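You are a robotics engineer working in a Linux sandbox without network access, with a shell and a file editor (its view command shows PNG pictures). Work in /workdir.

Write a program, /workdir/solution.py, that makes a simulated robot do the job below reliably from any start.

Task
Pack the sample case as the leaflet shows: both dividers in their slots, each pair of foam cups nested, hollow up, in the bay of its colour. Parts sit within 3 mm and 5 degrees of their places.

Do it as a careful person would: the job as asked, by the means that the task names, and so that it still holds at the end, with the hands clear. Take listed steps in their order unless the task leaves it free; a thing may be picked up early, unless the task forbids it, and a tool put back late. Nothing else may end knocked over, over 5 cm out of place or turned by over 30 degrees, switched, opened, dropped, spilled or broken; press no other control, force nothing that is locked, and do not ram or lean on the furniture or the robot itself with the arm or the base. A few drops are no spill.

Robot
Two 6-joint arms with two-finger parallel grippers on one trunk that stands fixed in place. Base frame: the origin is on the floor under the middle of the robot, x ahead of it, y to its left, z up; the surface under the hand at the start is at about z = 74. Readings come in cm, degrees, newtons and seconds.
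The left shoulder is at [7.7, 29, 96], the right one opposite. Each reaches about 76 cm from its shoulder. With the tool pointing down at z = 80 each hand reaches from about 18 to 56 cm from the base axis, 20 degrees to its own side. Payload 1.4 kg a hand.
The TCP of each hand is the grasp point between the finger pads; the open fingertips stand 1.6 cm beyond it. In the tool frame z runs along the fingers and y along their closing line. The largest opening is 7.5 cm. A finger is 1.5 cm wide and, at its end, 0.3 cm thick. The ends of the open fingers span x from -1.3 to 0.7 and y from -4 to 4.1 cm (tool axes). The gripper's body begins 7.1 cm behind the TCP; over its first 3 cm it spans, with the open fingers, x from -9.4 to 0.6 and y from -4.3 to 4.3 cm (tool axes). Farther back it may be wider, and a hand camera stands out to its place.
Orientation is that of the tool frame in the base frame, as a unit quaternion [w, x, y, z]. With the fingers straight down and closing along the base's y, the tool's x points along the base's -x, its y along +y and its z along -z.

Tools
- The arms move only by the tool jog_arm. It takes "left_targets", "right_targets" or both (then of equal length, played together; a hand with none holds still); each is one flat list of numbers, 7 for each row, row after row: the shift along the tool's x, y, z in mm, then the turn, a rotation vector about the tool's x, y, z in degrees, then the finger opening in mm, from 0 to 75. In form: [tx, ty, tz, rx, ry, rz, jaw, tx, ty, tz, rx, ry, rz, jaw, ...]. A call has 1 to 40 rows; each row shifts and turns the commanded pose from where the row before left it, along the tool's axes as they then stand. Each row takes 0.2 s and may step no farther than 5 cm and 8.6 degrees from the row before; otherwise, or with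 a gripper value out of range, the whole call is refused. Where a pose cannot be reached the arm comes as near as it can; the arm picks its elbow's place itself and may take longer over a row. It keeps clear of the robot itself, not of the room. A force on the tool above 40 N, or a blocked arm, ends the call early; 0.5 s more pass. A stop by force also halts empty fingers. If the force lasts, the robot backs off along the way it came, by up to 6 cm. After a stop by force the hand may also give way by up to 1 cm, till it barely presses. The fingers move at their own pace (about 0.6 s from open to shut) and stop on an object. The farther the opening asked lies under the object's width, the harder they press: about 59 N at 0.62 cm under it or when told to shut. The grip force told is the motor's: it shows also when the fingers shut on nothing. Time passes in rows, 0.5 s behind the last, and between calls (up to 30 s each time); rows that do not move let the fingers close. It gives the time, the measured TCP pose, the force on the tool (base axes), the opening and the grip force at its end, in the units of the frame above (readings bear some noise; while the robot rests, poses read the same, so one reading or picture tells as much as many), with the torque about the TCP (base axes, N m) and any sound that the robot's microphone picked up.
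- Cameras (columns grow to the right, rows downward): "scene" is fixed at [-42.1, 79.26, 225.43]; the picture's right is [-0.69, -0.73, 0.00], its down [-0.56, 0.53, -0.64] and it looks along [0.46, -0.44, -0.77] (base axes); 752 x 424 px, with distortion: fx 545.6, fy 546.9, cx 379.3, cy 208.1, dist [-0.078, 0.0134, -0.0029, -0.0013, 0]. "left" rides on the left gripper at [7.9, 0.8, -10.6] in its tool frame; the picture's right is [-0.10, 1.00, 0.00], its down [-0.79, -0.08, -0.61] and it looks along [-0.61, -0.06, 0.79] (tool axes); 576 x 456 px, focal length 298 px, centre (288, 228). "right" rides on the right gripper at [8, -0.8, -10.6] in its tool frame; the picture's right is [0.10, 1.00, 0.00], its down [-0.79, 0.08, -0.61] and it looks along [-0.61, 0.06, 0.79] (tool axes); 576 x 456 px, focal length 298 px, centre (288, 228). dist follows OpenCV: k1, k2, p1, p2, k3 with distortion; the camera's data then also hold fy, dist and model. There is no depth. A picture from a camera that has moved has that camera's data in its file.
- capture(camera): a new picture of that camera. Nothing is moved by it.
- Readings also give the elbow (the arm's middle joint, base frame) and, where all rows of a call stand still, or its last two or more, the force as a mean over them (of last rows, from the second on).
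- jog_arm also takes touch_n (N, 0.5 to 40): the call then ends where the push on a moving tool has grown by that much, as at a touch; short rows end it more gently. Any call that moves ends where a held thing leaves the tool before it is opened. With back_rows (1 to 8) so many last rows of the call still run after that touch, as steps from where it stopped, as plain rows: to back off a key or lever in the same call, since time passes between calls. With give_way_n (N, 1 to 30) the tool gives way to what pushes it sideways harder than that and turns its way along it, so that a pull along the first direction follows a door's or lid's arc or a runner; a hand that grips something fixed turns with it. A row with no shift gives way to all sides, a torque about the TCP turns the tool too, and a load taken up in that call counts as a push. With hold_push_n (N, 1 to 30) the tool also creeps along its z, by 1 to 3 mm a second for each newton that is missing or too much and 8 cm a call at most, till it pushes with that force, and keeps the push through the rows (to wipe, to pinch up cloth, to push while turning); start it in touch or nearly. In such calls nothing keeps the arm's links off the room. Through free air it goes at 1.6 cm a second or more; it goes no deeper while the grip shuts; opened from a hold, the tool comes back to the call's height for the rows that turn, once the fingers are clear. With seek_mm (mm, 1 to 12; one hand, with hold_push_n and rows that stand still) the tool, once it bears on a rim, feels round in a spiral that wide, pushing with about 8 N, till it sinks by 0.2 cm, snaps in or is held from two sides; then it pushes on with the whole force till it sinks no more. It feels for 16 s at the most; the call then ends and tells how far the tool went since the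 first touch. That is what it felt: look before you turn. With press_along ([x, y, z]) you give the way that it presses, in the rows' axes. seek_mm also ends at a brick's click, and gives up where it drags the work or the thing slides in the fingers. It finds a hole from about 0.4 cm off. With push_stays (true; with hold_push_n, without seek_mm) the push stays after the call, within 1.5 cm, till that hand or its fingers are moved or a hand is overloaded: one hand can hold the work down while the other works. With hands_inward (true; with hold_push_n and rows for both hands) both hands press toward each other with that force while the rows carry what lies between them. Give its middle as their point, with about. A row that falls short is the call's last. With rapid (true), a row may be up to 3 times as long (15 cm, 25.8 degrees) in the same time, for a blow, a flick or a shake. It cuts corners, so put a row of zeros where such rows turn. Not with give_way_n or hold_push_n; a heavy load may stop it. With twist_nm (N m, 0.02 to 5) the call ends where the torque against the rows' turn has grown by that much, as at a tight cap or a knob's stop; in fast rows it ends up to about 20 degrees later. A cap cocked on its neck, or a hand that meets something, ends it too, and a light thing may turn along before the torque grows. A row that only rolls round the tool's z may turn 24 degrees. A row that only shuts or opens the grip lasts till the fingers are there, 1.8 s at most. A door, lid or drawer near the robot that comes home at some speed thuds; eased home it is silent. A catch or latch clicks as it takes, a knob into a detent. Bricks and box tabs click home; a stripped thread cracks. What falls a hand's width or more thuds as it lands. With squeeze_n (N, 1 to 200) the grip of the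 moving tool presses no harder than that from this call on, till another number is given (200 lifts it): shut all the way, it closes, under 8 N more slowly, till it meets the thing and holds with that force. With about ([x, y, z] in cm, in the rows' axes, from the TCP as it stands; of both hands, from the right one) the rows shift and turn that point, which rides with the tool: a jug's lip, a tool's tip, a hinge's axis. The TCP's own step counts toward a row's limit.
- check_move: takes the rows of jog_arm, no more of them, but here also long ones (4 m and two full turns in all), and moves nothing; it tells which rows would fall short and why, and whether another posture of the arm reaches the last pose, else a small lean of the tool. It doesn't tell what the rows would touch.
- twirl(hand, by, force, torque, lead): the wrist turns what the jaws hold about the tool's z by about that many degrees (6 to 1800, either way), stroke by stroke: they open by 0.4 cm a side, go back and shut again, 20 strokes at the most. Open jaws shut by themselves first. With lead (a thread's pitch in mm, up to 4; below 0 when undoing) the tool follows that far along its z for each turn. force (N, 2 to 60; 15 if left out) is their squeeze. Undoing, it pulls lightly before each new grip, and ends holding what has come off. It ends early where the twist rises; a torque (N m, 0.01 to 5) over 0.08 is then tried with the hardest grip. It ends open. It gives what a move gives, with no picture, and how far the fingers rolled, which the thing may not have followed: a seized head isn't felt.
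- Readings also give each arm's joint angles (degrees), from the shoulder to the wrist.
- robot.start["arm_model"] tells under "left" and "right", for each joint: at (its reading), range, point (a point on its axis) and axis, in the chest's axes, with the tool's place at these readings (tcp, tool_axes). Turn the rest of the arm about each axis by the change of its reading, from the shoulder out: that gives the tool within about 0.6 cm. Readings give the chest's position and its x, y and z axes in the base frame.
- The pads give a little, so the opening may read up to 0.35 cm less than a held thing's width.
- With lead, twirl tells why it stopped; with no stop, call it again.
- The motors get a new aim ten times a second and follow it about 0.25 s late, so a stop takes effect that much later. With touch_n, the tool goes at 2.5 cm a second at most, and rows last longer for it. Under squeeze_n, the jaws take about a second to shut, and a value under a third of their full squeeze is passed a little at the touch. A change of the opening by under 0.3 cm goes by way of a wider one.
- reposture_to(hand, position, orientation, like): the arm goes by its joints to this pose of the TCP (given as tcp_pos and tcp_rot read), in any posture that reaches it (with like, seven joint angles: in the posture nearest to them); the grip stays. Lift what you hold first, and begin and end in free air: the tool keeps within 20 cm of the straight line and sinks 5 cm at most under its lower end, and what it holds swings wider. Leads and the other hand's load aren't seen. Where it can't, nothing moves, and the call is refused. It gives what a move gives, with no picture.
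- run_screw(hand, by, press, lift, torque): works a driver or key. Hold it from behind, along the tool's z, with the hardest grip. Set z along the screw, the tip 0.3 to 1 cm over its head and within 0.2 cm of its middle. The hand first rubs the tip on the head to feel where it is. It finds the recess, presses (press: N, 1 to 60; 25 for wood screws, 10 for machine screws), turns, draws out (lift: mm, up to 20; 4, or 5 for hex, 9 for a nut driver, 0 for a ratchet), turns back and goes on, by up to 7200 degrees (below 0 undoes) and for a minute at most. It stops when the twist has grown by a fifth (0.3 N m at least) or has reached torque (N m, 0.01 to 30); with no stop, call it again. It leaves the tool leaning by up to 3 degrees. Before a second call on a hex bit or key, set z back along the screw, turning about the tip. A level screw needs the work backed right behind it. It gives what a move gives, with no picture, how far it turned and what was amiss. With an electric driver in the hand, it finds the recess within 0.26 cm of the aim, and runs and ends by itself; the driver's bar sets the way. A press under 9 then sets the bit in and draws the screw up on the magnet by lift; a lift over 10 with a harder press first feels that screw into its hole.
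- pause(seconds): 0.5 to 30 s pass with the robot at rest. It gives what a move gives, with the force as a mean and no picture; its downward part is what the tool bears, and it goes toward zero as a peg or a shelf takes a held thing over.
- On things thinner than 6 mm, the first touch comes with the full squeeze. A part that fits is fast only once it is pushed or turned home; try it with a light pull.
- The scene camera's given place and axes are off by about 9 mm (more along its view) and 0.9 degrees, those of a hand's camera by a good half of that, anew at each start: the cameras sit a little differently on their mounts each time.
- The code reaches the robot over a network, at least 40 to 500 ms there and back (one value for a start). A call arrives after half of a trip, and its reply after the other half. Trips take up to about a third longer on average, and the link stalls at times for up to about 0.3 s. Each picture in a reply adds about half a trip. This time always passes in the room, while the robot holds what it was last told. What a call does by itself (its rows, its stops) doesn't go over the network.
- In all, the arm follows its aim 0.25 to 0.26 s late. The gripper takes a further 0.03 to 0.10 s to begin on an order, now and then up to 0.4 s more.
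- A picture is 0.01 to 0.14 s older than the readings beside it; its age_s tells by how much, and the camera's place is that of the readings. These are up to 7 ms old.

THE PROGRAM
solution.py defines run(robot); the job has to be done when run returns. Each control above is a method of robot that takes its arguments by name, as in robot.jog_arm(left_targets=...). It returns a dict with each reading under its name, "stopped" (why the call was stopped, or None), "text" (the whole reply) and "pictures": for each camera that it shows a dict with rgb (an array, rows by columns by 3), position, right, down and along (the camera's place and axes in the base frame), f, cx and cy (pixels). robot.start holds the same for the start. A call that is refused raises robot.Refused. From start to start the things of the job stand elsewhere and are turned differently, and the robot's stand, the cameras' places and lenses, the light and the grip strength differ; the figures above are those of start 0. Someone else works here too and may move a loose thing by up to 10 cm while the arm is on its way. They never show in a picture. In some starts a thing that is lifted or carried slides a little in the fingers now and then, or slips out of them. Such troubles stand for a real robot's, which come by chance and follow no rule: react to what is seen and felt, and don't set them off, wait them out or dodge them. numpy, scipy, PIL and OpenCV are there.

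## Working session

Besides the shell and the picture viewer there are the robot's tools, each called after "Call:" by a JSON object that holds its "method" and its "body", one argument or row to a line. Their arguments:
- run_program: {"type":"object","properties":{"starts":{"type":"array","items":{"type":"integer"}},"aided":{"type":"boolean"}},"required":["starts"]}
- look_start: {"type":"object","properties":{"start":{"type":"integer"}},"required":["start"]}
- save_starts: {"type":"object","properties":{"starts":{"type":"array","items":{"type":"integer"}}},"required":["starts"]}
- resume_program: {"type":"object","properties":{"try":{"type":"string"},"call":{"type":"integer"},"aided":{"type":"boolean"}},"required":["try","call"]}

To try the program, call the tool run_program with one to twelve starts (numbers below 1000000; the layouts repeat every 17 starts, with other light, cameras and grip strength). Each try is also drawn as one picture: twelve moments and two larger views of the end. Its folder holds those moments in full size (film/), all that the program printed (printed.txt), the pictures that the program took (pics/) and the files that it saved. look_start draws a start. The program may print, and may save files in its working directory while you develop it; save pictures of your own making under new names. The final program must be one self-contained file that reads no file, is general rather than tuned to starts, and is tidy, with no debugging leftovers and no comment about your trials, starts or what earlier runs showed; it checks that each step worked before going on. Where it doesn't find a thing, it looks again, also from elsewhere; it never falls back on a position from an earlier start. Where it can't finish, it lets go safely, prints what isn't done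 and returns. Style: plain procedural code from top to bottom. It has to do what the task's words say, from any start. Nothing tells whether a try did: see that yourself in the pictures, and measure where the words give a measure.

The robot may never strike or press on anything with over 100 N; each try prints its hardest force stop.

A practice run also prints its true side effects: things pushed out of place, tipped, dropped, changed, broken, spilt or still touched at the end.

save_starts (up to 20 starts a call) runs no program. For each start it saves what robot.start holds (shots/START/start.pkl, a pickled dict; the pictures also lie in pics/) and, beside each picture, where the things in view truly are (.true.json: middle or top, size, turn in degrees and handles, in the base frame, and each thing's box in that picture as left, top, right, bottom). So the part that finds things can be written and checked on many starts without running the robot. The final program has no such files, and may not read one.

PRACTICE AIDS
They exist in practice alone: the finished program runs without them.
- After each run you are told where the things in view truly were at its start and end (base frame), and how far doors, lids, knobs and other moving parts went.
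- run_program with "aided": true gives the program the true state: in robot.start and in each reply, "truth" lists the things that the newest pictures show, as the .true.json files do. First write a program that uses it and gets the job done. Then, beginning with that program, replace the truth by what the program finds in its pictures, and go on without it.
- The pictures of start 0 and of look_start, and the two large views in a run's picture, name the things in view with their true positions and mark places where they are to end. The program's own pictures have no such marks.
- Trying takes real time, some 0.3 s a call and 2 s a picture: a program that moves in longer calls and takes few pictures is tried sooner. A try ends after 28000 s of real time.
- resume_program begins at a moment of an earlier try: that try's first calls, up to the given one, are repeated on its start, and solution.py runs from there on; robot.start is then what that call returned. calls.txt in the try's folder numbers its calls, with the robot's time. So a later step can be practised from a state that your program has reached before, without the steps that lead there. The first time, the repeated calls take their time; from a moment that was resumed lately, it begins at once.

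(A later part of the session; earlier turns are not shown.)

```bash
cd /workdir/dev; cat p6_calib.py p7_find.py
```

```text
# ---------------------------------------------------------------- learning the arms' flaws from the case

def convincing(fit, count=120):
    return fit['share'] > 0.6 and fit['count'] > count


def sighting(arm, view, fit):
    """What one picture of the case says: the reading, the case as the camera saw it, and the weight of that."""
    spread = np.linalg.inv(fit['information'] + 1e-6 * np.eye(6)) + np.linalg.inv(loose(0.06, 0.12) ** 2)
    return dict(arm=arm, view=view, read=view['read'], seen=inverse(view['pose']) @ fit['pose'],
                weight=np.linalg.cholesky(np.linalg.inv(spread)).T, discs=disc_tones(view, fit['pose']))


def calibrate(world, sightings):
    """Fit both arms' flaws and the case's place to the sightings. Gives the worst misfit, in standard deviations."""
    def adopt(values):
        world['case']['pose'] = shift(*values[:2]) @ turn(z=values[2])
        misfits = []
        for arm, flaws in zip(world['arms'], values[3:].reshape(2, -1)):
            arm['flaws'] = FLAW_USUAL + FLAW_SPREAD * flaws
            own = [s for s in sightings if s['arm'] is arm]
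            if own:
                read, seen, weight = [np.array([s[key] for s in own]) for key in ('read', 'seen', 'weight')]
                miss = offset(true_tool(arm, read) @ camera_seat(arm) @ seen, world['case']['pose'])
                misfits.append(np.einsum('nij,nj->ni', weight, miss).ravel())
            if arm['tips'] is not None:
                misfits.append((apply(camera_seat(arm), arm['tips']) - TIP * UP) / 0.03)
        return np.concatenate(misfits)

    case = world['case']['pose']
    start = np.r_[case[:2, 3], heading(case), *[(arm['flaws'] - FLAW_USUAL) / FLAW_SPREAD for arm in world['arms']]]
    best = least_squares(lambda values: np.r_[adopt(values), values[3:]], start, max_nfev=5).x
    return np.abs(adopt(best)).max()


def measure_tips(arm, sightings):
    """Note where, counted from the camera, the pictures show the middle between the open fingertips."""
    views = [dict(s['view'], pose=camera_seat(arm)) for s in sightings if s['arm'] is arm]
    fit = fit_edges(np.eye(4), views, lambda T, view, reach: [(moved_edges(T, FINGER_EDGES), -GREY, None)],
                    (14, 10, 7, 5, 3, 2, 2), hinged(np.eye(4), shift(z=1), 0.5, 0.1))
    log('tips', arm['hand'], offset(fit['pose'], np.eye(4)), fit['count'], fit['share'])
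    arm['tips'] = apply(inverse(camera_seat(arm)) @ fit['pose'], TIP * UP) if convincing(fit) else None


def first_sighting(world, arm):
    """Look for the case from one high viewpoint after another."""
    for x, y in itertools.product((44, 56, 34), (0, 18, -18)):
        distance, slant, yaw = grid([36, 40, 44], [25, 32, 39, 46], np.arange(-60, 61, 10))
        target = [x, y, 0] if world['case']['pose'] is None else world['case']['pose'][:3, 3] + [x - 44, y, 0]
        choices = best_first(world, arm, viewpoints(arm, target, distance, slant, yaw), (distance + slant) / 30)
        if not travel(world, arm, choices, jaw=10 * WIDE):
            continue
        view = look(world, arm)
        fit = search_case(world, view, 4)
        if convincing(fit, 250):
            if world['case']['pose'] is None:
                world['home'] = world['case']['pose'] = levelled(fit['pose'])
            return sighting(arm, view, fit)
    raise Trouble('the case is not to be seen')


def further_sighting(world, arm, sightings):
    """See the case from the posture that differs most from those so far."""
    distance, slant, yaw, twist = grid([24, 29, 34], [5, 18, 31, 44], np.arange(-180, 180, 15), [-40, -20, 0, 20, 40])
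    poses = viewpoints(arm, world['case']['pose'][:3, 3], distance, slant, yaw, twist)
    earlier = posture(arm, np.array([s['read'] for s in sightings if s['arm'] is arm]))
    novelty = length((posture(arm, poses)[:, None] - earlier) * [2, 1.5, 1, 1, 1, 0.5]).min(1)
    if not travel(world, arm, best_first(world, arm, poses, -np.minimum(novelty, 45 * len(earlier)), room=10)):
        return []
    view = look(world, arm)
    fit = fit_case(world, view, world['case']['pose'], (10, 7, 5, 3, 2, 2), loose(1.5, 3))
    if not convincing(fit, 200):
        fit = search_case(world, view, 3)
    return [sighting(arm, view, fit)] if convincing(fit, 200) else []


def learn_arms(world):
    """Calibrate both arms on the case and on their own fingers; begin anew if the pictures disagree, as when the case is moved meanwhile."""
    for attempt in range(3):
        sightings = []
        for arm, count in zip(world['arms'] * 2, (6, 7, 1)):
            take_over(world, arm)
            for _ in range(count):
                known = sum(s['arm'] is arm for s in sightings)
                world['doubt'] = 2.5 if known < 3 else 1.0
                sightings += further_sighting(world, arm, sightings) if known else [first_sighting(world, arm)]
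                misfit = calibrate(world, sightings)
                if attempt == 0 and misfit < 5:
                    world['home'] = world['case']['pose']
                log('calib', arm['hand'], len(sightings), misfit, world['case']['pose'][:2, 3], heading(world['case']['pose']))
        for arm in world['arms']:
            measure_tips(arm, sightings)
        if calibrate(world, sightings) < 5 and len(sightings) >= 11 and all(arm['tips'] is not None for arm in world['arms']):
            left, right = [apply(mounting(arm), arm['base']) - arm['base'] for arm in world['arms']]
            world.update(doubt=0.0, platform=shift(*(left + right) / 2) @ turn(z=right[0] - left[0]))
            for arm in world['arms']:
                arm['discs'] = np.nanmedian([s['discs'] for s in sightings if s['arm'] is arm], axis=0)
            return
    raise Trouble('the pictures of the case do not agree with each other')


def make_world(robot):
    return dict(arms=[make_arm(robot, hand) for hand in HANDS], case=dict(pose=None), things=[], home=shift(38),
                platform=np.eye(4), doubt=2.5)


# ---------------------------------------------------------------- finding cups and dividers

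# For each divider: the colour mix that rises toward it, its tint, and its heading in the case.
DIVIDERS = {'blue': dict(key=np.array([-0.7, -0.3, 1.0]), tint=[-0.5, -0.9], yaw=90),
            'yellow': dict(key=np.array([0.5, 0.5, -1.0]), tint=[0.25, 0.9], yaw=0)}


def bowl_points(x, y):
    return stack(x, y, np.interp(np.hypot(x, y), *CUP_INSIDE.T))


def through_mouth(points, eye):
    """Which points inside a cup can be seen from the eye, both in the cup's frame."""
    rise = eye[..., 2:] - points[..., 2:]
    crossing = points + (eye - points) * (CUP_TOP - points[..., 2:]) / np.where(np.abs(rise) < 1e-6, 1e-6, rise)
    return (length(crossing[..., :2]) < CUP_RADIUS - 0.2) & (eye[..., 2] > CUP_TOP)


def cup_tone(view, T, boxes=(), cups=()):
    """The usual tone of the inside of a cup at T, or None where too little of it shows."""
    points = bowl_points(*np.vstack([ring(r, 0, 24) for r in (2, 3, 4)])[:, :2].T)
    points = apply(T, points[through_mouth(points, apply(inverse(T), view['pose'][:3, 3]))])
    points = points[in_sight(view, points, boxes, cups)] if len(points) else points
    return np.median(tone(sample(view['image'], project(view, points))), axis=0) if len(points) > 8 else None


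def cup_edges(T, view):
    """A cup's outline along its rim and along its wall, the borders of its stripe, and the soft edge of its near rim."""
    eye = apply(inverse(T), view['pose'][:3, 3])
    uv = project(view, apply(T, CUP_HULL))
    hull = CUP_HULL[cv2.convexHull(uv.astype(np.float32), returnPoints=False)[:, 0]]
    ahead = np.roll(hull, -1, 0) - hull
    long = length(ahead) > 0.9
    points = np.vstack([hull, hull[long] + ahead[long] / 2])
    outline = np.c_[points, unit(np.vstack([np.cross(UP, hull), ahead[long]])), 2.3 * UP - points]
    on_rim = points[:, 2] > CUP_TOP - 0.01
    stripe = []
    for side in (-1, 1):
        line = bowl_points(np.arange(-4.65, 4.7, 0.3), side * STRIPE)
        rows = np.c_[line, unit(np.gradient(line, axis=0)), np.tile([0, side, 0], (len(line), 1))]
        stripe.append(rows[through_mouth(line, eye)])
    near = CUP_RIM[length(CUP_RIM[:, None, :3] - points[on_rim]).min(1, initial=9) > 0.3]
    return [moved_edges(T, edges) for edges in (outline[on_rim], outline[~on_rim], np.vstack(stripe), near)]


def fit_cup(world, views, T, weight, cup=None, reaches=NARROW):
    """Fit a cup. One that is nested shows no wall of its own, so that its near rim has to stand in."""
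    boxes, known = solids(world, [cup])
    cups = [other for other in known if length(other[:3, 3] - T[:3, 3]) > 5]
    nested = cup is not None and any(length(other[:3, 3] - T[:3, 3]) < 2.5 for other in known)

    def outline(T, view, reach):
        rim, wall, stripe, near = [visible(view, edges, boxes, cups) for edges in cup_edges(T, view)]
        inside = cup_tone(view, T, boxes, cups)
        parts = [(rim, None, inside), (stripe, None, inside)]
        if reach < (5 if nested else 3):
            parts.append((near, None, inside))
        if reach < 10 and not nested:
            parts.append((wall, None, None))
        return parts
    fit = fit_edges(T, views, outline, reaches, weight)
    fit['tone'] = cup_tone(views[0], fit['pose'], boxes, cups)
    fit['stripe'] = stripe_contrast(views[0], fit['pose'])
    return fit


def stripe_contrast(view, T):
    """How well the picture shows a stripe where a cup at T would have it."""
    x = np.arange(-4.2, 4.3, 0.6)
    lines = [bowl_points(x, y) for y in (0, -1, 1)]
    eye = apply(inverse(T), view['pose'][None, :3, 3])
    uv = [project(view, apply(T, line)) for line in lines]
    seen = through_mouth(lines[0], eye) & (sample(view['free'], uv[0]) > 0.9)
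    middle, left, right = [tone(sample(view['image'], each)) for each in uv]
    contrast = np.minimum(length(middle - left), length(middle - right)) - 0.7 * length(left - right)
    return (np.clip(contrast, 0, 0.3) * seen).sum(-1) / (seen.sum(-1) + 2)


def good_cup(fit, count=45, share=0.7):
    return fit['share'] > share and fit['count'] > count and fit['stripe'] > 0.025 and fit['tone'] is not None


def cup_near(world, view, T, cup=None):
    """The best fit of a cup whose rim appears about where that of a level cup at T would."""
    tilt, toward, yaw = grid([0, 14, 28], np.radians(np.arange(0, 360, 45)), np.arange(0, 180, 4))
    rim = shift(z=CUP_TOP - 0.4)
    poses = T @ rim @ turn(tilt * np.cos(toward), tilt * np.sin(toward)) @ turn(z=yaw) @ inverse(rim)
    contrast = stripe_contrast(view, poses)
    fits = []
    while len(fits) < 5 and contrast.max() > 0.015 and not any(good_cup(f) and f['share'] > 0.85 for f in fits):
        k = np.argmax(contrast * ((tilt == 0) | bool(fits)))
        fits.append(fit_cup(world, [view], poses[k], loose([2, 2, 0.7], [12, 12, 10]), cup))
        contrast[(tilt == tilt[k]) & ((toward == toward[k]) | (tilt == 0))] = 0
    return max(fits, key=lambda fit: fit['share'] * good_cup(fit), default=None)


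def cups_in(world, view):
    """Fits of all the cups that stand in the picture."""
    found = []
    for score, T in search(view, [CUP_RIM], [0], 10):
        if score > 14 and all(length(T[:2, 3] - fit['pose'][:2, 3]) > 6 for fit in found):
            fit = cup_near(world, view, T)
            if fit and good_cup(fit) and -1.5 < fit['pose'][2, 3] < 5:
                found.append(fit)
    return found


def divider_edges(T, view):
    """The edges of a divider's outline and of its upper face, each marked toward the inside."""
    eye = apply(inverse(T), view['pose'][:3, 3])
    upper = np.argmax(np.abs(T[2, :3]))
    pixels = 2 * PLATE[[1, 2, 1]] * np.abs(eye) / (eye @ eye) * view['f']
    facing = (np.abs(eye) > PLATE) & ((pixels > 7) | [True, upper == 1, True])
    edges = []
    for axis, a, b in itertools.permutations(range(3)):
        for sa, sb in itertools.product((-1, 1), repeat=2):
            front, beside = facing[a] and sa * eye[a] > 0, facing[b] and sb * eye[b] > 0
            if front and (not beside or a == upper and pixels[a] > 4):
                start = PLATE * (sa * np.eye(3)[a] + sb * np.eye(3)[b] - np.eye(3)[axis])
                step = (0.5, 0.1, 0.25)[axis]
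                edges.append(edge(start, start + 2 * PLATE * np.eye(3)[axis], -sb * np.eye(3)[b], step))
    return moved_edges(T, np.vstack(edges))


def fit_divider(world, views, T, weight, divider, reaches=(10, 7, 5, 3, 2, 2)):
    boxes, cups = solids(world, [divider])

    def outline(T, view, reach):
        key = DIVIDERS[divider['name']]['key'] if reach > 2 else None
        return [(visible(view, divider_edges(T, view), boxes, cups), key, None)]
    return fit_edges(T, views, outline, reaches, weight)


def good_divider(fit, count=50):
    return fit['share'] > 0.7 and fit['count'] > count


def divider_colour(view, divider):
    """How strongly each pixel has the divider's colour."""
    along = unit(DIVIDERS[divider['name']]['tint'])
    tint = tone(view['image'])[..., 1:] - view['discs'][3, 1:]
    return np.clip(tint @ along - 2 * np.abs(tint @ [along[1], -along[0]]) - 0.22, 0, 0.2).astype(np.float32)


def divider_in(world, view, divider):
    """The best fit of the divider, standing or lying with both its ends in the picture, or None."""
    colour = divider_colour(view, divider)
    fits = []
    for middle in (shift(z=PLATE[2]), shift(z=PLATE[1]) @ turn(x=90)):
        top = np.abs(middle[:3, :3] @ PLATE) * [[1, 1, 2], [-1, 1, 2], [-1, -1, 2], [1, -1, 2], [1, 1, 2]]
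        outline = np.vstack([edge(a, b, UP) for a, b in zip(top, top[1:])])
        for score, T in search(dict(view, image=np.dstack([300 * colour] * 3)), [outline], np.arange(0, 180, 3), 3):
            if score < 10 or apply(inverse(world['home']), T[:3, 3])[0] > CASE_OUT + 2:
                continue
            T = T @ middle
            fit = fit_divider(world, [view], T, hinged(T, T, [1.5, 0.7, 0.3], [0.3, 0.5, 3]), divider)
            face = apply(fit['pose'], stack(*grid(np.linspace(-10.7, 10.7, 12), [0], [0.5, 2])))
            seen = in_sight(view, face, *solids(world, [divider]))
            coloured = seen & (sample(colour, project(view, face)) > 0)
            if good_divider(fit) and coloured[:2].any() and coloured[-2:].any() and coloured.sum() > 0.6 * seen.sum():
                fits.append(fit)
    return max(fits, key=lambda fit: fit['count'] * fit['share'], default=None)


def measure_platform(world, views):
    """Find the dark front face of the robot's platform, under whose edge things may stand."""
    half = PLATFORM[1]
    edges = np.vstack([edge([half[0], -30, z], [half[0], 30, z], -np.sign(z) * UP, 0.4) for z in (half[2], -half[2])])
    expected = world['platform'] @ PLATFORM[0]
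    fits = [fit_edges(shift(x) @ expected, [view], lambda T, view, _: [(visible(view, moved_edges(T, edges)), -GREY, None)],
                      (8, 5, 3, 2), loose([1, 0.01, 0.15], [0.2, 0.01, 1]))
            for view in views for x in np.arange(-2, 2.1, 0.5)]
    shifts, support = np.array([[fit['pose'][0, 3] - expected[0, 3], fit['count'] * fit['share']] for fit in fits]).T
    votes = support * (np.abs(shifts[:, None] - shifts) < 0.35)
    best = votes[votes.sum(1).argmax()]
    if best.sum() > 80:
        world['platform'] = shift(np.average(shifts, weights=best)) @ world['platform']
```

```bash
cd /workdir/dev; cat p8_grip.py p9_track.py
```

```text
# ---------------------------------------------------------------- choosing grips

LEAN = 33.0
OPEN = {'cup': 2.0, 'divider': 1.5}
LOOSE = {'cup': 0.85, 'divider': 0.9}
SHUT = 0.5
HEADROOM = {'cup': 0.9, 'divider': 4.0}


def cup_grips(nested):
    """Tool poses in a cup's frame that pinch its rim, twice (as taken and as held), and their costs."""
    azimuth, flip, twist = grid(np.arange(0, 360, 3), [0, 180], [0, 10, 20])
    wall = turn(z=azimuth) @ shift(0, 4.97, 3.62) @ turn(x=180 - LEAN) @ turn(z=flip)
    grips = wall @ shift(z=0.36 if nested else 0.55) @ turn(y=-twist) @ shift(-0.08, 0, -TIP)
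    return grips, grips, twist / 40


def divider_grips():
    """Tool poses in a standing divider's frame, the poses once it hangs free between the pads, and their costs."""
    along, flip, pitch, lean, way = grid([-6, -4.5, -3, -1.5, 1.5, 3, 4.5, 6], [0, 180], [-20, -10, 0, 10, 20],
                                         [0, 8, 14, 17, 20, 23, 26, 32], [-1, 1])
    top = shift(along, 0, PLATE[2] - np.interp(lean, [0, 20], [1.0, 0.45]))
    hand = turn(z=flip) @ turn(y=180 - pitch) @ shift(0.3, 0, -0.8)
    holds = top @ hand
    end_unseen = inverse(holds)[:, 0, 3] > 0
    return top @ turn(x=way * lean) @ hand, holds, np.abs(np.abs(along) - 3) / 12 + np.abs(pitch) / 40 + lean / 3 + end_unseen


def eased(thing, T, tools):
    """Where the tools go once they have shut on the thing at T. One that leans against a divider rights itself, and
    tips the divider toward it as far as the clips allow, so that nothing jams."""
    if thing['kind'] == 'cup':
        return tools
    local = inverse(T) @ tools @ shift(z=0.8)
    lean = np.degrees(np.arctan(local[..., 2, 1] / local[..., 1, 1]))
    tipped = np.clip(lean, -8, 8)
    return T @ nudged(local, stack(0, -tipped / 16, 0, -np.clip(lean - tipped, -10, 10), 0, 0)) @ shift(z=-0.8)


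def backed(T, height=CLUTTER_TOP + 1.2):
    """The tool drawn back along its fingers until their tips stand at the given height."""
    tip = T[..., 2, 3] + TIP * T[..., 2, 2]
    return T @ shift(z=-np.maximum(height - tip, 2) / np.maximum(-T[..., 2, 2], 0.4))


def way_up(world, thing, T):
    """Three shifts that take a thing from T up into free air, out from the platform's edge if it stands near that."""
    skin = apply(T, SKIN[thing['kind']])
    first, margin = (0.4, 1.2) if thing['kind'] == 'cup' else (1.7, 4.5)
    away = max(0, apply(world['platform'] @ PLATFORM[0], PLATFORM[1])[0] + margin - skin[:, 0].min())
    rise = max(CLUTTER_TOP + HEADROOM[thing['kind']] - skin[:, 2].min(), 2 * first)
    return shift([0, away, away], 0, [first, 1.4 * first, rise])


def release_tools(thing, goal, holds):
    """Tool poses for letting go at the goal. A lower cup is tipped onto the far edge of its foot, which keeps the
    fingers off the bay's walls. An upper cup stays high enough for the outer finger to clear the lower one, and a
    little beyond it, because its far side drops first."""
    if thing['kind'] == 'divider':
        return shift(z=0.05) @ place_of(goal) @ holds
    tips = apply(holds, finger_section(TIP, 0, 1)[[0, 2]])
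    outward = unit(tips.mean(-2) * [1, 1, 0])
    if not goal['layer']:
        heel = pose(np.eye(3), -CUP_OUTSIDE[0, 0] * outward)
        tipped = heel @ turn(2 * outward[..., 1], -2 * outward[..., 0]) @ inverse(heel)
        return shift(z=0.07) @ place_of(goal) @ tipped @ holds
    depth = (stack(CUP_RADIUS - length(tips[..., :2]), 3.6 - tips[..., 2]) @ [0.545, 0.839]).max(-1)
    lift = np.clip((depth + 0.1) / 0.839 - NESTED, 0.08, 0.6)
    return place_of(goal) @ pose(np.eye(3), lift[..., None] * (UP - 0.2 * outward)) @ holds


def cups_under(world, thing, T):
    """The other cups that stand where the thing at T would be nested in them."""
    return [t for t in world['things'] if t['kind'] == 'cup' and t is not thing and t['pose'] is not None
            and length(place_of(t)[:3, 3] - T[:3, 3]) < 3.5]


def rating(world, arm, thing, T, tools, width, enough):
    """Cost of taking or leaving the thing at T with each of the tool poses: infinite without reach or room there, on
    the way that the open fingers take, and on the way with the thing."""
    touched = [thing] + cups_under(world, thing, T)
    empty = np.stack([tools, tools @ shift(z=-1), backed(tools)], axis=1)
    laden = np.concatenate([[np.eye(4)], way_up(world, thing, T)]) @ eased(thing, T, tools)[:, None]
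    room = joint_room(arm, reading_for(arm, np.concatenate([empty, laden], axis=1))).min(1)
    gap = np.full(len(tools), -1.0)
    some = room > 3
    if some.any():
        gap[some] = clearance(world, arm, tools[some], width, touched)
        some &= gap > enough
    if some.any():
        gap[some] = np.minimum(clearance(world, arm, empty[some], width, touched).min(1),
                               clearance(world, arm, laden[some], SHUT, touched).min(1))
    cost = np.maximum(0, 1 - room / 18) ** 2 * 3 + np.maximum(0, 1 - gap / (0.4 + 3 * max(enough, 0))) * 2
    return np.where(gap > enough, cost, np.inf)


def goal_rating(world, arm, thing, goal, holds, enough=0.0):
    return rating(world, arm, thing, place_of(goal), release_tools(thing, goal, holds), LOOSE[thing['kind']], enough)


def best_move(world, thing, goals):
    """The cheapest way to take a thing to one of the goals, or None. In the case the fingers open only a little.
    Grips that have failed before cost extra, and so do those close to the rim of a cup underneath."""
    start = place_of(thing)
    grips, holds, base = cup_grips(bool(cups_under(world, thing, start))) if thing['kind'] == 'cup' else divider_grips()
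    width, enough = (LOOSE[thing['kind']], -0.03) if over_case(world, start) else (OPEN[thing['kind']], 0.25)
    for failed in thing['failed']:
        distance, angle = apart(grips, failed)
        base = base + 2 * ((distance < 2) & (angle < 30))
    for cup in cups_under(world, thing, start):
        above = apply(inverse(place_of(cup)) @ start @ grips, finger_section(TIP, 0, 1))[..., 2].min(-1) - CUP_TOP
        base = base + 6 * np.clip(0.3 - above, 0, 1)
    best = dict(cost=np.inf)
    for arm in world['arms']:
        taking = base + rating(world, arm, thing, start, start @ grips, width, enough)
        some = np.flatnonzero(np.isfinite(taking))
        for goal in goals if len(some) else ():
            cost = taking[some] + goal_rating(world, arm, thing, goal, holds[some])
            if cost.min() < best['cost']:
                k = some[cost.argmin()]
                best = dict(cost=cost.min(), arm=arm, thing=thing, grip=grips[k], hold=holds[k], width=width)
    return best if np.isfinite(best['cost']) else None


def over_case(world, T):
    return np.abs(apply(inverse(world['case']['pose']), T[:3, 3])[:2]).max() < CASE_OUT


def places_of(world, thing):
    """Where the thing belongs in the case; either end may point either way."""
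    if thing['kind'] == 'divider':
        place = shift(z=FLOOR + PLATE[2]) @ turn(z=DIVIDERS[thing['name']]['yaw'])
    else:
        place = shift(*BAYS[thing['bay'], :2], FLOOR + NESTED * thing['layer']) @ turn(z=90)
    return [dict(pose=place @ turn(z=yaw), carrier=world['case'], layer=thing['layer']) for yaw in (0, 180)]


def free_spots(world, cup, near):
    """Goals on the board where a cup can wait, the roomiest ones close to the point `near`."""
    spots = apply(world['home'], stack(*grid(np.arange(-14, 7, 2), np.arange(-38, 39, 2)), 0))
    boxes, cups = solids(world, [cup])
    room = distance_to(spots + 3.5 * UP, boxes + [(world['platform'] @ shift(z=-3) @ PLATFORM[0], PLATFORM[1])], cups, -20)
    inside = np.abs(apply(inverse(world['case']['pose']), spots)[:, :2]).max(1) < CASE_OUT
    clips = np.abs(apply(inverse(world['home']), spots)[:, 1]) < 15
    cost = np.where(inside | clips | (room < 6), np.inf, length(spots - near) / 10 - np.minimum(room, 9))
    goals = []
    for _ in range(2):
        if np.isfinite(cost).any():
            spot = spots[cost.argmin()]
            goals += [dict(pose=shift(*spot[:2]) @ turn(z=yaw), carrier=None, layer=0) for yaw in range(0, 360, 45)]
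            cost[length(spots - spot) < 12] = np.inf
    return goals


# ---------------------------------------------------------------- keeping track of things

AIMED_AT, ACCEPTED = 0.24, 0.3


def make_things():
    """A thing's pose is None while it is missing. `packed` is None until it has been inspected where it now is."""
    things = [dict(kind='divider', name=name) for name in DIVIDERS]
    things += [dict(kind='cup', name=name, bay=bay) for bay, name in enumerate(BAY_NAMES) for _ in (0, 1)]
    return [dict(thing, pose=None, carrier=None, last=None, packed=None, layer=0, failed=[], inspections=0) for thing in things]


def called(thing):
    return f"{thing['name']} {thing['kind']}"


def twin(world, thing):
    """The other thing of the same colour, if there is one."""
    return next((t for t in world['things'] if t['name'] == thing['name'] and t is not thing), None)


def lose(thing):
    thing.update(last=place_of(thing)[:3, 3], pose=None, carrier=None, packed=None)


def bay_of(view, fit):
    """The bay whose colour disc is most like the cup that was fitted."""
    return np.argmin(length((fit['tone'] + [0.12, 0, 0] - view['discs']) * [0.6, 1, 1]))


def fit_thing(world, views, T, weight, thing, reaches=NARROW):
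    if thing['kind'] == 'cup':
        fit = fit_cup(world, views, T, weight, thing, reaches)
        return dict(fit, good=good_cup(fit, 35, 0.58 if is_held(thing) else 0.7))
    fit = fit_divider(world, views, T, weight, thing, reaches)
    return dict(fit, good=good_divider(fit, 12))


def sight_case(world, view):
    """The case's pose as this picture shows it, or None if it is not about where it was."""
    fits = []
    for x, y in ((0, 0), (0.4, 0), (-0.4, 0), (0, 0.4), (0, -0.4)):
        T = levelled(world['case']['pose']) @ shift(x, y)
        fits.append(fit_case(world, view, T, (7, 5, 3, 2, 2), loose([0.3, 0.3, 0.15], [0.3, 0.3, 0.7])))
        if fits[0]['least'] > 0.72 or fits[0]['count'] < 40:
            break
    fit = max(fits, key=lambda fit: fit['count'] * (1.1 if fit is fits[0] else 1))
    log('   case', offset(fit['pose'], world['case']['pose']), fit['count'], fit['share'], fit['least'], len(fits))
    return fit['pose'] if fit['share'] > 0.62 and fit['least'] > 0.5 else None


def at_rest(world, view, fit, cup):
    """A cup's pose from its fit; one that is nearly level is taken to stand on its foot."""
    T = fit['pose']
    if tilt_of(T) < 7:
        T = levelled(T @ shift(z=CUP_TOP), T[2, 3])
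        T = fit_cup(world, [view], T, loose([0.5, 0.5, 0.3], [0.1, 0.1, 5]), cup, (4, 3, 2))['pose']
    return T


def notice(world, view):
    """Note the cups and the missing dividers that the picture shows."""
    for fit in cups_in(world, view):
        pair = [t for t in world['things'] if t.get('bay') == bay_of(view, fit)]
        distances = [5 if t['pose'] is None else length(place_of(t)[:3, 3] - fit['pose'][:3, 3]) for t in pair]
        for distance, k in sorted(zip(distances, range(2))):
            cup = pair[k]
            if cup['carrier'] is None:
                put(cup, at_rest(world, view, fit, cup))
                log('   noticed', cup['name'], distance, cup['pose'][:3, 3], tilt_of(cup['pose']))
            if cup['carrier'] is None or distance < 4:
                break
    for divider in world['things'][:2]:
        fit = divider_in(world, view, divider) if divider['pose'] is None else None
        if fit:
            put(divider, fit['pose'])
            log('   noticed', divider['name'], fit['pose'][:3, 3], heading(fit['pose']), tilt_of(fit['pose']))


def look_at(world, target, slants=(0, 10, 20, 30, 40), distances=(30, 34), toward=None):
    """A picture of the target, taken by a free hand and, if given, looking about toward that heading; or None."""
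    distance, slant, yaw, twist = grid(distances, slants, np.arange(-180, 180, 15), [0, 20, -20])
    askew = wrap(yaw, 90) / 80 if toward is None else wrap(yaw - toward) / 40
    penalty = np.abs(slant - slants[0]) / 25 + np.abs(distance - distances[0]) / 20 + np.abs(askew)
    for arm in world['arms'] if target[1] > 0 else world['arms'][::-1]:
        poses = viewpoints(arm, target, distance, slant, yaw, twist)
        if arm['thing'] is None and (joint_room(arm, reading_for(arm, poses)) > 5).any():
            take_over(world, arm)
            if travel(world, arm, best_first(world, arm, poses, penalty), jaw=0):
                return look(world, arm)
    return None


def survey(world, wanted, enough=all):
    """Look over the table until enough of the wanted things are found, first near where one was last."""
    spots = [(-16, 0), (-8, 24), (-11, 41), (8, 39), (-8, -24), (-11, -41), (8, -39), (8, 21), (8, -21), (0, 0)]
    spots = apply(world['home'], [(x, y, 2) for x, y in spots])
    for near in [thing['last'] for thing in wanted if thing['last'] is not None][:1]:
        spots = np.vstack([[near[0], near[1], 2], spots[np.argsort(length(spots - near))]])
    views = []
    for slants, spot in itertools.product(((0, 10, 20, 30, 40), (40, 30, 20)), spots):
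        if enough(thing['pose'] is not None for thing in wanted):
            break
        view = look_at(world, spot, slants, (34, 30))
        if view is not None:
            notice(world, view)
            views.append(view)
    return views


def find_case(world):
    """Look at the case from above, and search for it if it has been moved. Gives the picture."""
    for x, y in ((0, 0), (0, 12), (0, -12), (-10, 0)):
        view = look_at(world, world['case']['pose'][:3, 3] + [x, y, 2], (15, 25, 35), (34, 30, 38))
        if view is not None:
            case = sight_case(world, view)
            if case is None:
                fit = search_case(world, view, 0)
                case = fit['pose'] if convincing(fit) else None
            if case is not None:
                world['case']['pose'] = case
                return view
    raise Trouble('the case is not to be seen')


def inspect(world, view, thing, limit):
    """Measure a thing in the case and note whether it sits within `limit` of its place. Tells whether it was seen.
    An upper cup also tells of the lower one: their walls have the same centre."""
    fit = fit_thing(world, [view], place_of(thing), loose(0.4, 3), thing)
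    if not fit['good'] or thing['kind'] == 'cup' and bay_of(view, fit) != thing['bay']:
        log('INSPECT unseen', called(thing), fit['count'], fit['share'], fit.get('stripe'), fit.get('tone'))
        return False
    T = fit['pose']
    goal = min(map(place_of, places_of(world, thing)), key=lambda goal: apart(T, goal)[1])
    if thing['kind'] == 'divider':
        marks, extra = [[-9, 0, 2], [9, 0, 2]], 0
    elif thing['layer']:
        marks, extra = np.outer([0, 1.8, CUP_BALL], UP), np.array([0.05, 0, 0.02])
    else:
        marks, extra = np.outer([2.5], UP), 0
    misses = apply(T, marks) - apply(goal, marks)
    misses = np.maximum(length(misses[:, :2]) - extra, np.abs(misses[:, 2]) - 0.08)
    thing['packed'] = bool(misses.max() < limit and apart(T, goal)[1] < 16 * limit)
    put(thing, goal if thing['packed'] and thing['kind'] == 'divider' else T, world['case'])
    log('INSPECT', called(thing), thing['layer'], thing['packed'], misses, offset(T, goal), fit['count'], fit['share'])
    return True


def inspect_closely(world, thing, limit):
    """Inspect a thing in the case from the side, from one viewpoint after another until it is seen."""
    middle = place_of(thing)[:3, 3]
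    first = heading(place_of(thing)) + 70 if thing['kind'] == 'divider' else -90 * np.sign(middle[1])
    for toward in first + np.array([0, 120, 240]):
        slants, distances = ((20, 30, 40), (21, 24, 28)) if thing['kind'] == 'cup' else ((35, 45, 25), (28, 32))
        view = look_at(world, middle + 2 * UP, slants, distances, toward)
        case = None if view is None else sight_case(world, view)
        if case is not None:
            world['case']['pose'] = case
            if inspect(world, view, thing, limit):
                return
    lose(thing)


def review(world):
    """Find the case anew, check what is packed and not covered, and note what else has got into the picture."""
    view = find_case(world)
    doubtful = []
    for thing in world['things']:
        other = twin(world, thing)
        covered = other is not None and other['packed'] and other['layer'] > thing['layer']
        if thing['packed'] and not covered and not (inspect(world, view, thing, ACCEPTED) and thing['packed']):
            doubtful.append(thing)
    for thing in doubtful:
        inspect_closely(world, thing, ACCEPTED)
    if not all(thing['packed'] for thing in world['things']):
        notice(world, view)
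```

```bash
cd /workdir/dev; cat pa_handle.py pb_main.py; cat dbg.py; cat build.sh; cat lib.py; cat sub.py; cat mkres.py
```

```text
# ---------------------------------------------------------------- handling

SQUEEZE = 15
# The jaws read less than the first width when they are empty, and more than the second on more than one wall.
GRIP_WIDTHS = (0.135, 0.58)


def firmly(stopped):
    if stopped:
        raise Trouble(f'the arm was stopped ({stopped})')


def merit(fit):
    return fit['good'] * fit['share'] * fit['count']


def sight_resting(world, arm, thing):
    """Look at a thing that the hand is about to take, and make sure that it is about where it was thought to be."""
    view, before = look(world, arm), place_of(thing)
    play = ([0.6, 0.6, 0.3], [3, 3, 4]) if thing['kind'] == 'cup' else ([0.3, 0.4, 0.1], [0.3, 0.3, 1])
    fits = [fit_thing(world, [view], before, hinged(before, before, *play), thing, reaches) for reaches in (NARROW, BROAD)]
    fit = max(fits, key=merit)
    log('   resting', thing['name'], offset(fit['pose'], before), fit['count'], fit['share'], fit['good'])
    if not fit['good']:
        lose(thing)
        raise Trouble(f'the {called(thing)} is not where it was')
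    put(thing, fit['pose'], thing['carrier'])
    distance, angle = apart(fit['pose'], before)
    if distance > 1.0 or angle > 9:
        raise Trouble(f'the {called(thing)} has shifted')


def feel_held(arm):
    """Tell by the jaws' width whether the hand still holds its thing, and note its loss."""
    if arm['thing'] is not None and arm['width'] < GRIP_WIDTHS[0]:
        lose(arm['thing'])
        arm['thing'] = None
    return arm['thing'] is not None


def sight_held(world, arm, views):
    """Measure how the thing sits in the fingers. Its own hand's camera sees a divider only edge on."""
    thing, pads = arm['thing'], true_tool(arm) @ shift(0, 0, 1.1)
    if not feel_held(arm):
        raise Trouble(f'the {called(thing)} is not in the fingers')
    edge_on = thing['kind'] == 'divider' and len(views) == 1
    if edge_on:
        play, slips = ([0.3, 0.15, 0.02], [0.2, 0.2, 1.5]), np.zeros((1, 6))
    elif thing['kind'] == 'divider':
        play = ([0.5, 0.15, 0.3], [2, 5, 2.5])
        slips = stack(*grid([0, 0.7, -0.7], [0], [0, 0.5], [0], [0, 5, -5, 11, -11, 18, -18, 27, -27], [0]))
    else:
        play = ([0.5, 0.2, 0.3], [4, 5, 4])
        slips = stack(*grid([0], [0], [0], [0, 12, -12], [0, 11, -11, 24, -24, 40, -40], [0, 12, -12]))
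    fits = []
    for slip in slips[np.argsort(length(slips * [12, 12, 12, 1, 1, 1]))]:
        T = pads @ nudged(np.eye(4), slip) @ inverse(pads) @ place_of(thing)
        fits.append(fit_thing(world, views, T, hinged(T, pads, *play), thing, BROAD if thing['kind'] == 'cup' else NARROW))
        if max(fit['good'] * fit['share'] for fit in fits) > 0.82 - 0.01 * len(fits):
            break
    fit = max(fits, key=merit)
    log('   held', thing['name'], hinged(fit['pose'], pads, 1, 1) @ offset(fit['pose'], place_of(thing)), fit['count'], fit['share'], fit['good'], len(fits), 'width', arm['width'])
    if fit['good']:
        put(thing, fit['pose'], arm)
    elif not edge_on:
        raise Trouble(f'the {called(thing)} cannot be made out in the fingers')


def pick_up(world, move):
    """Take the thing with the planned grip and lift it clear."""
    arm, thing, grip = move['arm'], move['thing'], move['grip']
    log('move', called(thing), arm['hand'], move['cost'])
    thing['failed'].append(grip)
    take_over(world, arm)
    if not travel(world, arm, backed(place_of(thing) @ grip), jaw=10 * move['width']):
        raise Trouble(f'there is no free way to the {called(thing)}')
    for back in (2, 0):
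        sight_resting(world, arm, thing)
        tool = place_of(thing) @ grip @ shift(z=-back)
        firmly(slide(arm, tool, 0.8))
        settle(arm, tool, 0.12 if back else 0.06, 3)
    if apart(true_tool(arm), tool)[0] > 0.25:
        raise Trouble(f'the fingers do not get to the {called(thing)}')
    start = place_of(thing)
    for cup in cups_under(world, thing, start):
        cup['packed'] = None
    set_jaw(arm, 0, squeeze_n=SQUEEZE)
    log('   at grip', offset(true_tool(arm), tool), arm['width'])
    if apart(eased(thing, start, tool), tool)[0] > 0.1:
        tool = eased(thing, start, tool)
        firmly(slide(arm, tool, 0.6))
        settle(arm, tool, 0.1, 3, 2)
        log('   eased', offset(true_tool(arm), tool), arm['width'])
    if not GRIP_WIDTHS[0] < arm['width'] < GRIP_WIDTHS[1]:
        set_jaw(arm, 10 * move['width'])
        lose(thing)
        raise Trouble(f'the fingers did not shut on the {called(thing)} as they should')
    thing.update(carrier=arm, pose=inverse(move['hold']), packed=None, origin=start)
    arm['thing'] = thing
    for lift in way_up(world, thing, start):
        firmly(slide(arm, lift @ tool, 1.0))
    jog(arm, rest=2)
    sight_held(world, arm, [look(world, arm)])
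    thing['failed'].pop()


def tool_for(arm, goal, lift=np.eye(4)):
    """The tool pose that holds the thing ready to be let go at the goal, shifted by lift."""
    return lift @ release_tools(arm['thing'], goal, inverse(arm['thing']['pose']))


def post_watcher(world, arm, goal):
    """Bring the other hand's camera to where it sees the face of the divider that the arm is about to insert."""
    other, T = partner(world, arm), place_of(goal)
    distance, slant, yaw, twist = grid([26, 30, 34, 38], [40, 48, 56, 64], np.arange(-180, 180, 10), [0, 20, -20])
    poses = viewpoints(other, T[:3, 3] + 3 * UP, distance, slant, yaw, twist)
    askew = np.abs(wrap(yaw - heading(T) - 90, 90))
    eyes = (poses @ other['seat'])[:, :3, 3]
    targets = apply(T, [[-11, 0, 4], [0, 0, 4], [11, 0, 4]])
    sights = targets + np.linspace(0.15, 1, 8)[:, None, None] * (eyes[:, None, None] - targets)
    balls, radii = arm_balls(arm, true_tool(arm))
    hidden = ((length(sights[..., None, :] - balls) - radii).min((1, 3)) < 1).sum(1)
    penalty = (askew / 35) ** 2 + distance / 12 + np.abs(slant - 56) / 25 + 2 * hidden
    clear = joint_room(other, reading_for(other, poses)) > 5
    clear[clear] = partner_gap(world, other, poses[clear], tool_for(arm, goal)) > 1.5
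    if not travel(world, other, best_first(world, other, poses[clear], penalty[clear]), jaw=0):
        raise Trouble('the other hand finds no place to watch from')


def sight_work(world, arm, goal, watched=False):
    """Measure the case and the held thing anew, if `watched` with the other hand's camera as well."""
    views = [look(world, arm)]
    if goal['carrier'] is not None:
        case = sight_case(world, views[0])
        if case is None:
            raise Trouble('the case is not where it was')
        world['case']['pose'] = case
    if watched:
        view = look(world, partner(world, arm))
        seen = sight_case(world, view)
        if seen is None:
            raise Trouble('the other hand does not see the case')
        views.append(dict(view, pose=world['case']['pose'] @ inverse(seen) @ view['pose']))
    sight_held(world, arm, views)


def steer(world, arm, goal, height, within, tries):
    """Bring the held thing to a height over its goal, and correct it by the pictures. Tells how far off it stays."""
    thing = arm['thing']
    divider = thing['kind'] == 'divider'
    for _ in range(tries):
        tool = tool_for(arm, goal, shift(z=height))
        firmly(slide(arm, tool, 0.8))
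        settle(arm, tool, 0.5 * within, 11 if divider else 5, 5 if tries > 1 else 1)
        sight_work(world, arm, goal, divider)
        wanted = tool_for(arm, goal, shift(z=height)) @ thing['pose']
        skin = SKIN[thing['kind']]
        miss = length((apply(place_of(thing), skin) - apply(wanted, skin)) * [1, 1, 0.6]).max()
        log('   at', height, 'miss', miss, offset(place_of(thing), wanted), 'tool', offset(true_tool(arm), tool))
        if miss < within:
            break
    return miss


def let_go(arm):
    """Open the fingers a little, if they hold something, and draw them out along themselves."""
    thing = arm['thing']
    if thing is not None:
        put(thing, place_of(thing))
        set_jaw(arm, 10 * LOOSE[thing['kind']])
        arm['thing'] = None
    tool = true_tool(arm)
    if tool[2, 3] + TIP * tool[2, 2] < CLUTTER_TOP + 0.6:
        slide(arm, tool @ shift(z=-1.6), 0.5)
        slide(arm, backed(tool))
        jog(arm, rest=1)


def set_down(world, arm, goal):
    """Carry the held thing to the goal, lower it under the cameras' watch, let it go and see how it sits."""
    thing = arm['thing']
    high = way_up(world, thing, place_of(goal))[-1]
    take_over(world, arm)
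    if not travel(world, arm, tool_for(arm, goal, high)):
        raise Trouble(f'there is no free way for the {called(thing)}')
    sight_work(world, arm, goal)
    if thing['kind'] == 'divider':
        post_watcher(world, arm, goal)
        sight_work(world, arm, goal, True)
        for height, within, tries in ((4.85, 0.1, 6), (3.8, 0.25, 1), (1.8, 0.3, 1), (0, 0.2, 2)):
            if steer(world, arm, goal, height, within, tries) > 2 * within:
                raise Trouble(f'the {called(thing)} does not go into its slots')
    else:
        steer(world, arm, goal, high[2, 3] - 1, 0.4, 2)
        if steer(world, arm, goal, 0.8, 0.15 if goal['carrier'] else 0.4, 3) > 0.5:
            raise Trouble(f'the {called(thing)} does not get down to its place')
        tool = tool_for(arm, goal)
        firmly(slide(arm, tool, 0.5))
        settle(arm, tool, 0.06, 4)
        log('   release', offset(true_tool(arm), tool), 'lift', (tool @ thing['pose'])[2, 3] - place_of(goal)[2, 3], 'gap', clearance(world, arm, true_tool(arm), LOOSE['cup'], [t for t in world['things'] if t.get('bay') == thing['bay']]), 'az', unit((true_tool(arm) - place_of(goal))[:2, 3]))
    let_go(arm)
    thing.update(pose=goal['pose'], carrier=goal['carrier'])
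    if goal['carrier'] is not None and thing['kind'] == 'cup':
        view = look(world, arm)
        case = sight_case(world, view)
        if case is not None:
            world['case']['pose'] = case
            if inspect(world, view, thing, AIMED_AT) and not thing['packed']:
                thing['packed'] = None


# ---------------------------------------------------------------- the job

def due(world):
    """The things that can serve for the first step of the leaflet that is not done."""
    for divider in world['things'][:2]:
        if not divider['packed']:
            return [divider]
    for layer, bay in itertools.product((0, 1), range(len(BAYS))):
        waiting = [t for t in world['things'] if t.get('bay') == bay and not t['packed']]
        if len(waiting) == 2 - layer:
            for cup in waiting:
                cup['layer'] = layer
            return waiting
    return []


def topmost_stray(world):
    """The highest thing that lies in the case without being packed, or None."""
    strays = [t for t in world['things'] if not t['packed'] and t['pose'] is not None and over_case(world, place_of(t))]
    return max(strays, key=lambda thing: place_of(thing)[2, 3], default=None)


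def take(world, things, aside=False):
    """Pick up one of the things with a grip for its place or, failing that, for a spot where it can be taken anew."""
    moves = [] if aside else [best_move(world, thing, places_of(world, thing)) for thing in things]
    if not any(moves) and things[0]['kind'] == 'cup':
        moves = [best_move(world, cup, free_spots(world, cup, place_of(cup)[:3, 3])) for cup in things]
    if not any(moves):
        raise Trouble(f'there is no grip for a {called(things[0])}')
    pick_up(world, min(filter(None, moves), key=lambda move: move['cost']))


def deliver(world, arm):
    """Bring the held thing to its place. A cup is set down on the board instead if it came out of the case, if it is
    not its turn, or if the grip does not allow its place."""
    thing = arm['thing']
    choices = [places_of(world, thing)]
    if thing['kind'] == 'cup':
        ready = any(t is thing for t in due(world)) and not over_case(world, thing['origin'])
        choices = ([places_of(world, thing)] if ready else []) + [free_spots(world, thing, place_of(thing)[:3, 3])]
    for goals in choices:
        costs = [goal_rating(world, arm, thing, goal, inverse(thing['pose'])[None], -0.08)[0] for goal in goals]
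        log('   deliver', np.array(costs))
        if np.isfinite(costs).any():
            set_down(world, arm, goals[np.argmin(costs)])
            return
    raise Trouble(f'the {called(thing)} cannot be set down as it is held')


def next_step(world):
    """Do the most pressing thing. Tells whether there was any."""
    holder = next((arm for arm in world['arms'] if arm['thing'] is not None), None)
    stray, wanted = topmost_stray(world), due(world)
    found = [thing for thing in wanted if thing['pose'] is not None]
    if holder is not None:
        deliver(world, holder)
    elif stray is not None and stray['packed'] is None:
        other = twin(world, stray)
        stray['layer'] = int(other is not None and bool(other['packed']))
        inspect_closely(world, stray, AIMED_AT + 0.02 * min(stray['inspections'], 3))
        stray['inspections'] += 1
    elif stray is not None:
        take(world, [stray], aside=stray['kind'] == 'cup')
    elif found:
        take(world, found)
    elif wanted:
        survey(world, wanted, any)
        if all(thing['pose'] is None for thing in wanted):
            raise Trouble(f'a {called(wanted[0])} is not to be seen')
    return bool(wanted)


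def get_clear(world):
    """Bring both hands up into free air, with what they still hold."""
    for arm in world['arms']:
        jog(arm, rest=2)
        if feel_held(arm):
            slide(arm, way_up(world, arm['thing'], place_of(arm['thing']))[-1] @ true_tool(arm), 1.0)
        else:
            let_go(arm)


def pack(world):
    """Work through the steps, taking stock after any trouble, until a last review finds everything in place."""
    troubles, shaken = 0, False
    for _ in range(90):
        try:
            if shaken:
                get_clear(world)
                review(world)
                shaken = False
            if not next_step(world):
                review(world)
                if not due(world):
                    return
        except (Trouble, world['arms'][0]['robot'].Refused) as trouble:
            print(f'Trouble: {trouble}')
            log('TROUBLE', trouble)
            troubles, shaken = troubles + 1, True
            if troubles > 10:
                raise
    raise Trouble('the parts do not come to sit in their places')


def put_back(world, arm):
    """Lower what the hand holds where it was taken from, or else where it is, until it nearly touches, and let go."""
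    thing = arm['thing']
    travel(world, arm, way_up(world, thing, thing['origin'])[-1] @ thing['origin'] @ inverse(thing['pose']))
    skin = apply(place_of(thing), SKIN[thing['kind']])
    drop = max(distance_to(skin, *solids(world, [thing])).min() - 0.2, 0)
    slide(arm, shift(z=-drop) @ true_tool(arm), 0.5, touch_n=20)
    let_go(arm)


def give_up(world):
    """Leave the hands empty and clear, as far as that can be done."""
    for arm in world['arms']:
        try:
            if feel_held(arm):
                put_back(world, arm)
            let_go(arm)
        except (Trouble, arm['robot'].Refused) as trouble:
            print(f'Trouble: {trouble}')
            set_jaw(arm, 10 * OPEN['cup'])


def run(robot):
    world = make_world(robot)
    things = make_things()
    try:
        learn_arms(world)
        world['things'] = things
        measure_platform(world, survey(world, things))
        pack(world)
        print('The case is packed.')
    except (Trouble, robot.Refused) as trouble:
        give_up(world)
        print(f'Stopped: {trouble}. Not packed:', ', '.join(called(thing) for thing in things if not thing['packed']))


import pickle as _pk, time as _time
np.set_printoptions(precision=2, suppress=True, linewidth=200)
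_LOG = open('log.txt', 'w')
_VIEWS = []
def log(*a):
    print(*[round(x, 2) if isinstance(x, float) else x for x in a], file=_LOG, flush=True)
def _snap(world):
    import copy
    w = dict(world, arms=[{k: v for k, v in a.items()} for a in world['arms']])
    robots = [a['robot'] for a in world['arms']]
    for a in world['arms']: a['robot'] = None
    w = copy.deepcopy(world)
    for a, r in zip(world['arms'], robots): a['robot'] = r
    return w
_N = [0]
def look(world, arm):
    import inspect as _insp
    reply = arm['robot'].capture(camera=arm['hand'])
    picture = reply['pictures'][arm['hand']]
    who = '<'.join(f.function for f in _insp.stack()[1:4])
    _pk.dump(dict(world=_snap(world), hand=arm['hand'], picture=picture, who=who, truth=reply.get('truth')), open('view%03d.pkl' % _N[0], 'wb'))
    log('[view %d]' % _N[0], arm['hand'], who)
    world['truth'] = reply.get('truth')
    _N[0] += 1
    return make_view(world, arm, picture)
#!/bin/bash
cd /workdir/dev; cat p[0-9a-z]_*.py "$@" > ../solution.py; python3 -m py_compile ../solution.py
import glob, pickle, types, json, time, sys
for _f in sorted(glob.glob('/workdir/dev/p[0-9a-z]_*.py')): exec(compile(open(_f).read(), _f, 'exec'))
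from mont import mont
np.set_printoptions(precision=2, suppress=True, linewidth=170)
def fake(s): return types.SimpleNamespace(start=pickle.load(open(f'/workdir/shots/{s}/start.pkl','rb')))
def truth(s): return json.load(open(f'/workdir/shots/{s}/pics/000_scene.true.json'))['things']
def draw(view, pts, zoom=1, colour=(0,255,0), im=None):
    if im is None: im=cv2.resize((255*(np.clip(view['image'],0,255)[...,::-1]/255)**.8).astype(np.uint8),None,fx=zoom,fy=zoom,interpolation=cv2.INTER_CUBIC)
    if len(pts):
        for p in (project(view,pts[:,:3])+.5)*zoom-.5:
            if np.abs(p).max()<5000: cv2.circle(im,tuple((p*16).astype(int)),10,colour,-1,cv2.LINE_AA,4)
    return im
def log(*a): print(*[round(x, 2) if isinstance(x, float) else x for x in a])
def saved(run, n):
    d=pickle.load(open(f'/workdir/runs/{run}/view{n:03d}.pkl','rb')); W=d['world']; a=[x for x in W['arms'] if x['hand']==d['hand']][0]
    return W,a,make_view(W,a,d['picture']),d
class Fake:
    Refused=RuntimeError
    def __init__(s,n):
        s.start=fake(n).start; s.T={h:read_pose(s.start,h) for h in HANDS}; s.w={h:7.5 for h in HANDS}; s.rows=0
    def jog_arm(s,left_targets=None,right_targets=None,**o):
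        h='left' if left_targets else 'right'
        for r in np.reshape(left_targets or right_targets,(-1,7)):
            assert length(r[:3])<50 and length(r[3:6])<8.6,r
            s.T[h]=s.T[h]@nudged(np.eye(4),r[:6]/[10,10,10,1,1,1]); s.w[h]=r[6]/10; s.rows+=1
        q=Rotation.from_matrix(s.T[h][:3,:3]).as_quat()
        return {'stopped':None,h+'_tcp_pos':s.T[h][:3,3]+BOARD_HEIGHT*UP,h+'_tcp_rot':q[[3,0,1,2]],h+'_gripper_width':s.w[h]}
def true_world(s):
    r=Fake(s); W=make_world(r); tr=truth(s); c=[t for t in tr if t['name']=='sample case'][0]['centre']
    W.update(home=shift(c[0],c[1]),doubt=0); W['case']['pose']=W['home']
    for name,t in zip(DIVIDERS,tr[:2]): W['things'].append(dict(kind='divider',name=name,carrier=None,pose=shift(*t['centre'][:2],2.2)@turn(z=90)))
    for b,t in zip((0,0,1,1,2,2,3,3),[t for t in tr if t['name']=='foam cup']):
        side=np.sign(t['centre'][1]-c[1])
        W['things'].append(dict(kind='cup',name='cup%d'%b,bay=b,carrier=None,pose=shift(*t['centre'][:2],t['centre'][2]-74.8)@turn(x=-side*t['tilt'])@turn(z=t['yaw'])@shift(z=-1.8)))
    return W
def sub(f,a,b):
    s=open(f).read(); assert s.count(a)==1,(f,s.count(a),a); open(f,'w').write(s.replace(a,b))
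def cut(f,a,b,new):
    s=open(f).read(); i=s.index(a); j=s.index(b,i+1) if b else len(s); open(f,'w').write(s[:i]+new+s[j:])
# mkres.py run viewN -> res.py with the embedded world; prints the call number
import sys,pickle,base64,zlib
run,n=sys.argv[1],int(sys.argv[2])
d=pickle.load(open(f'/workdir/runs/{run}/view{n:03d}.pkl','rb')); W=d['world']; W.pop('truth',None)
calls=[l.split()[0] for l in open(f'/workdir/runs/{run}/calls.txt') if 'capture' in l]
import glob
first=int(sorted(glob.glob(f'/workdir/runs/{run}/view*.pkl'))[0][-7:-4])
total=len(glob.glob(f'/workdir/runs/{run}/view*.pkl'))
print('call',calls[n-first+len(calls)-total],d['who'])
open('res.py','w').write(f'''
def resumed(robot):
    import base64, zlib
    world = _pk.loads(zlib.decompress(base64.b64decode({base64.b64encode(zlib.compress(pickle.dumps(W)))!r})))
    for a in world['arms']: a['robot'] = robot
    return world
''')
```

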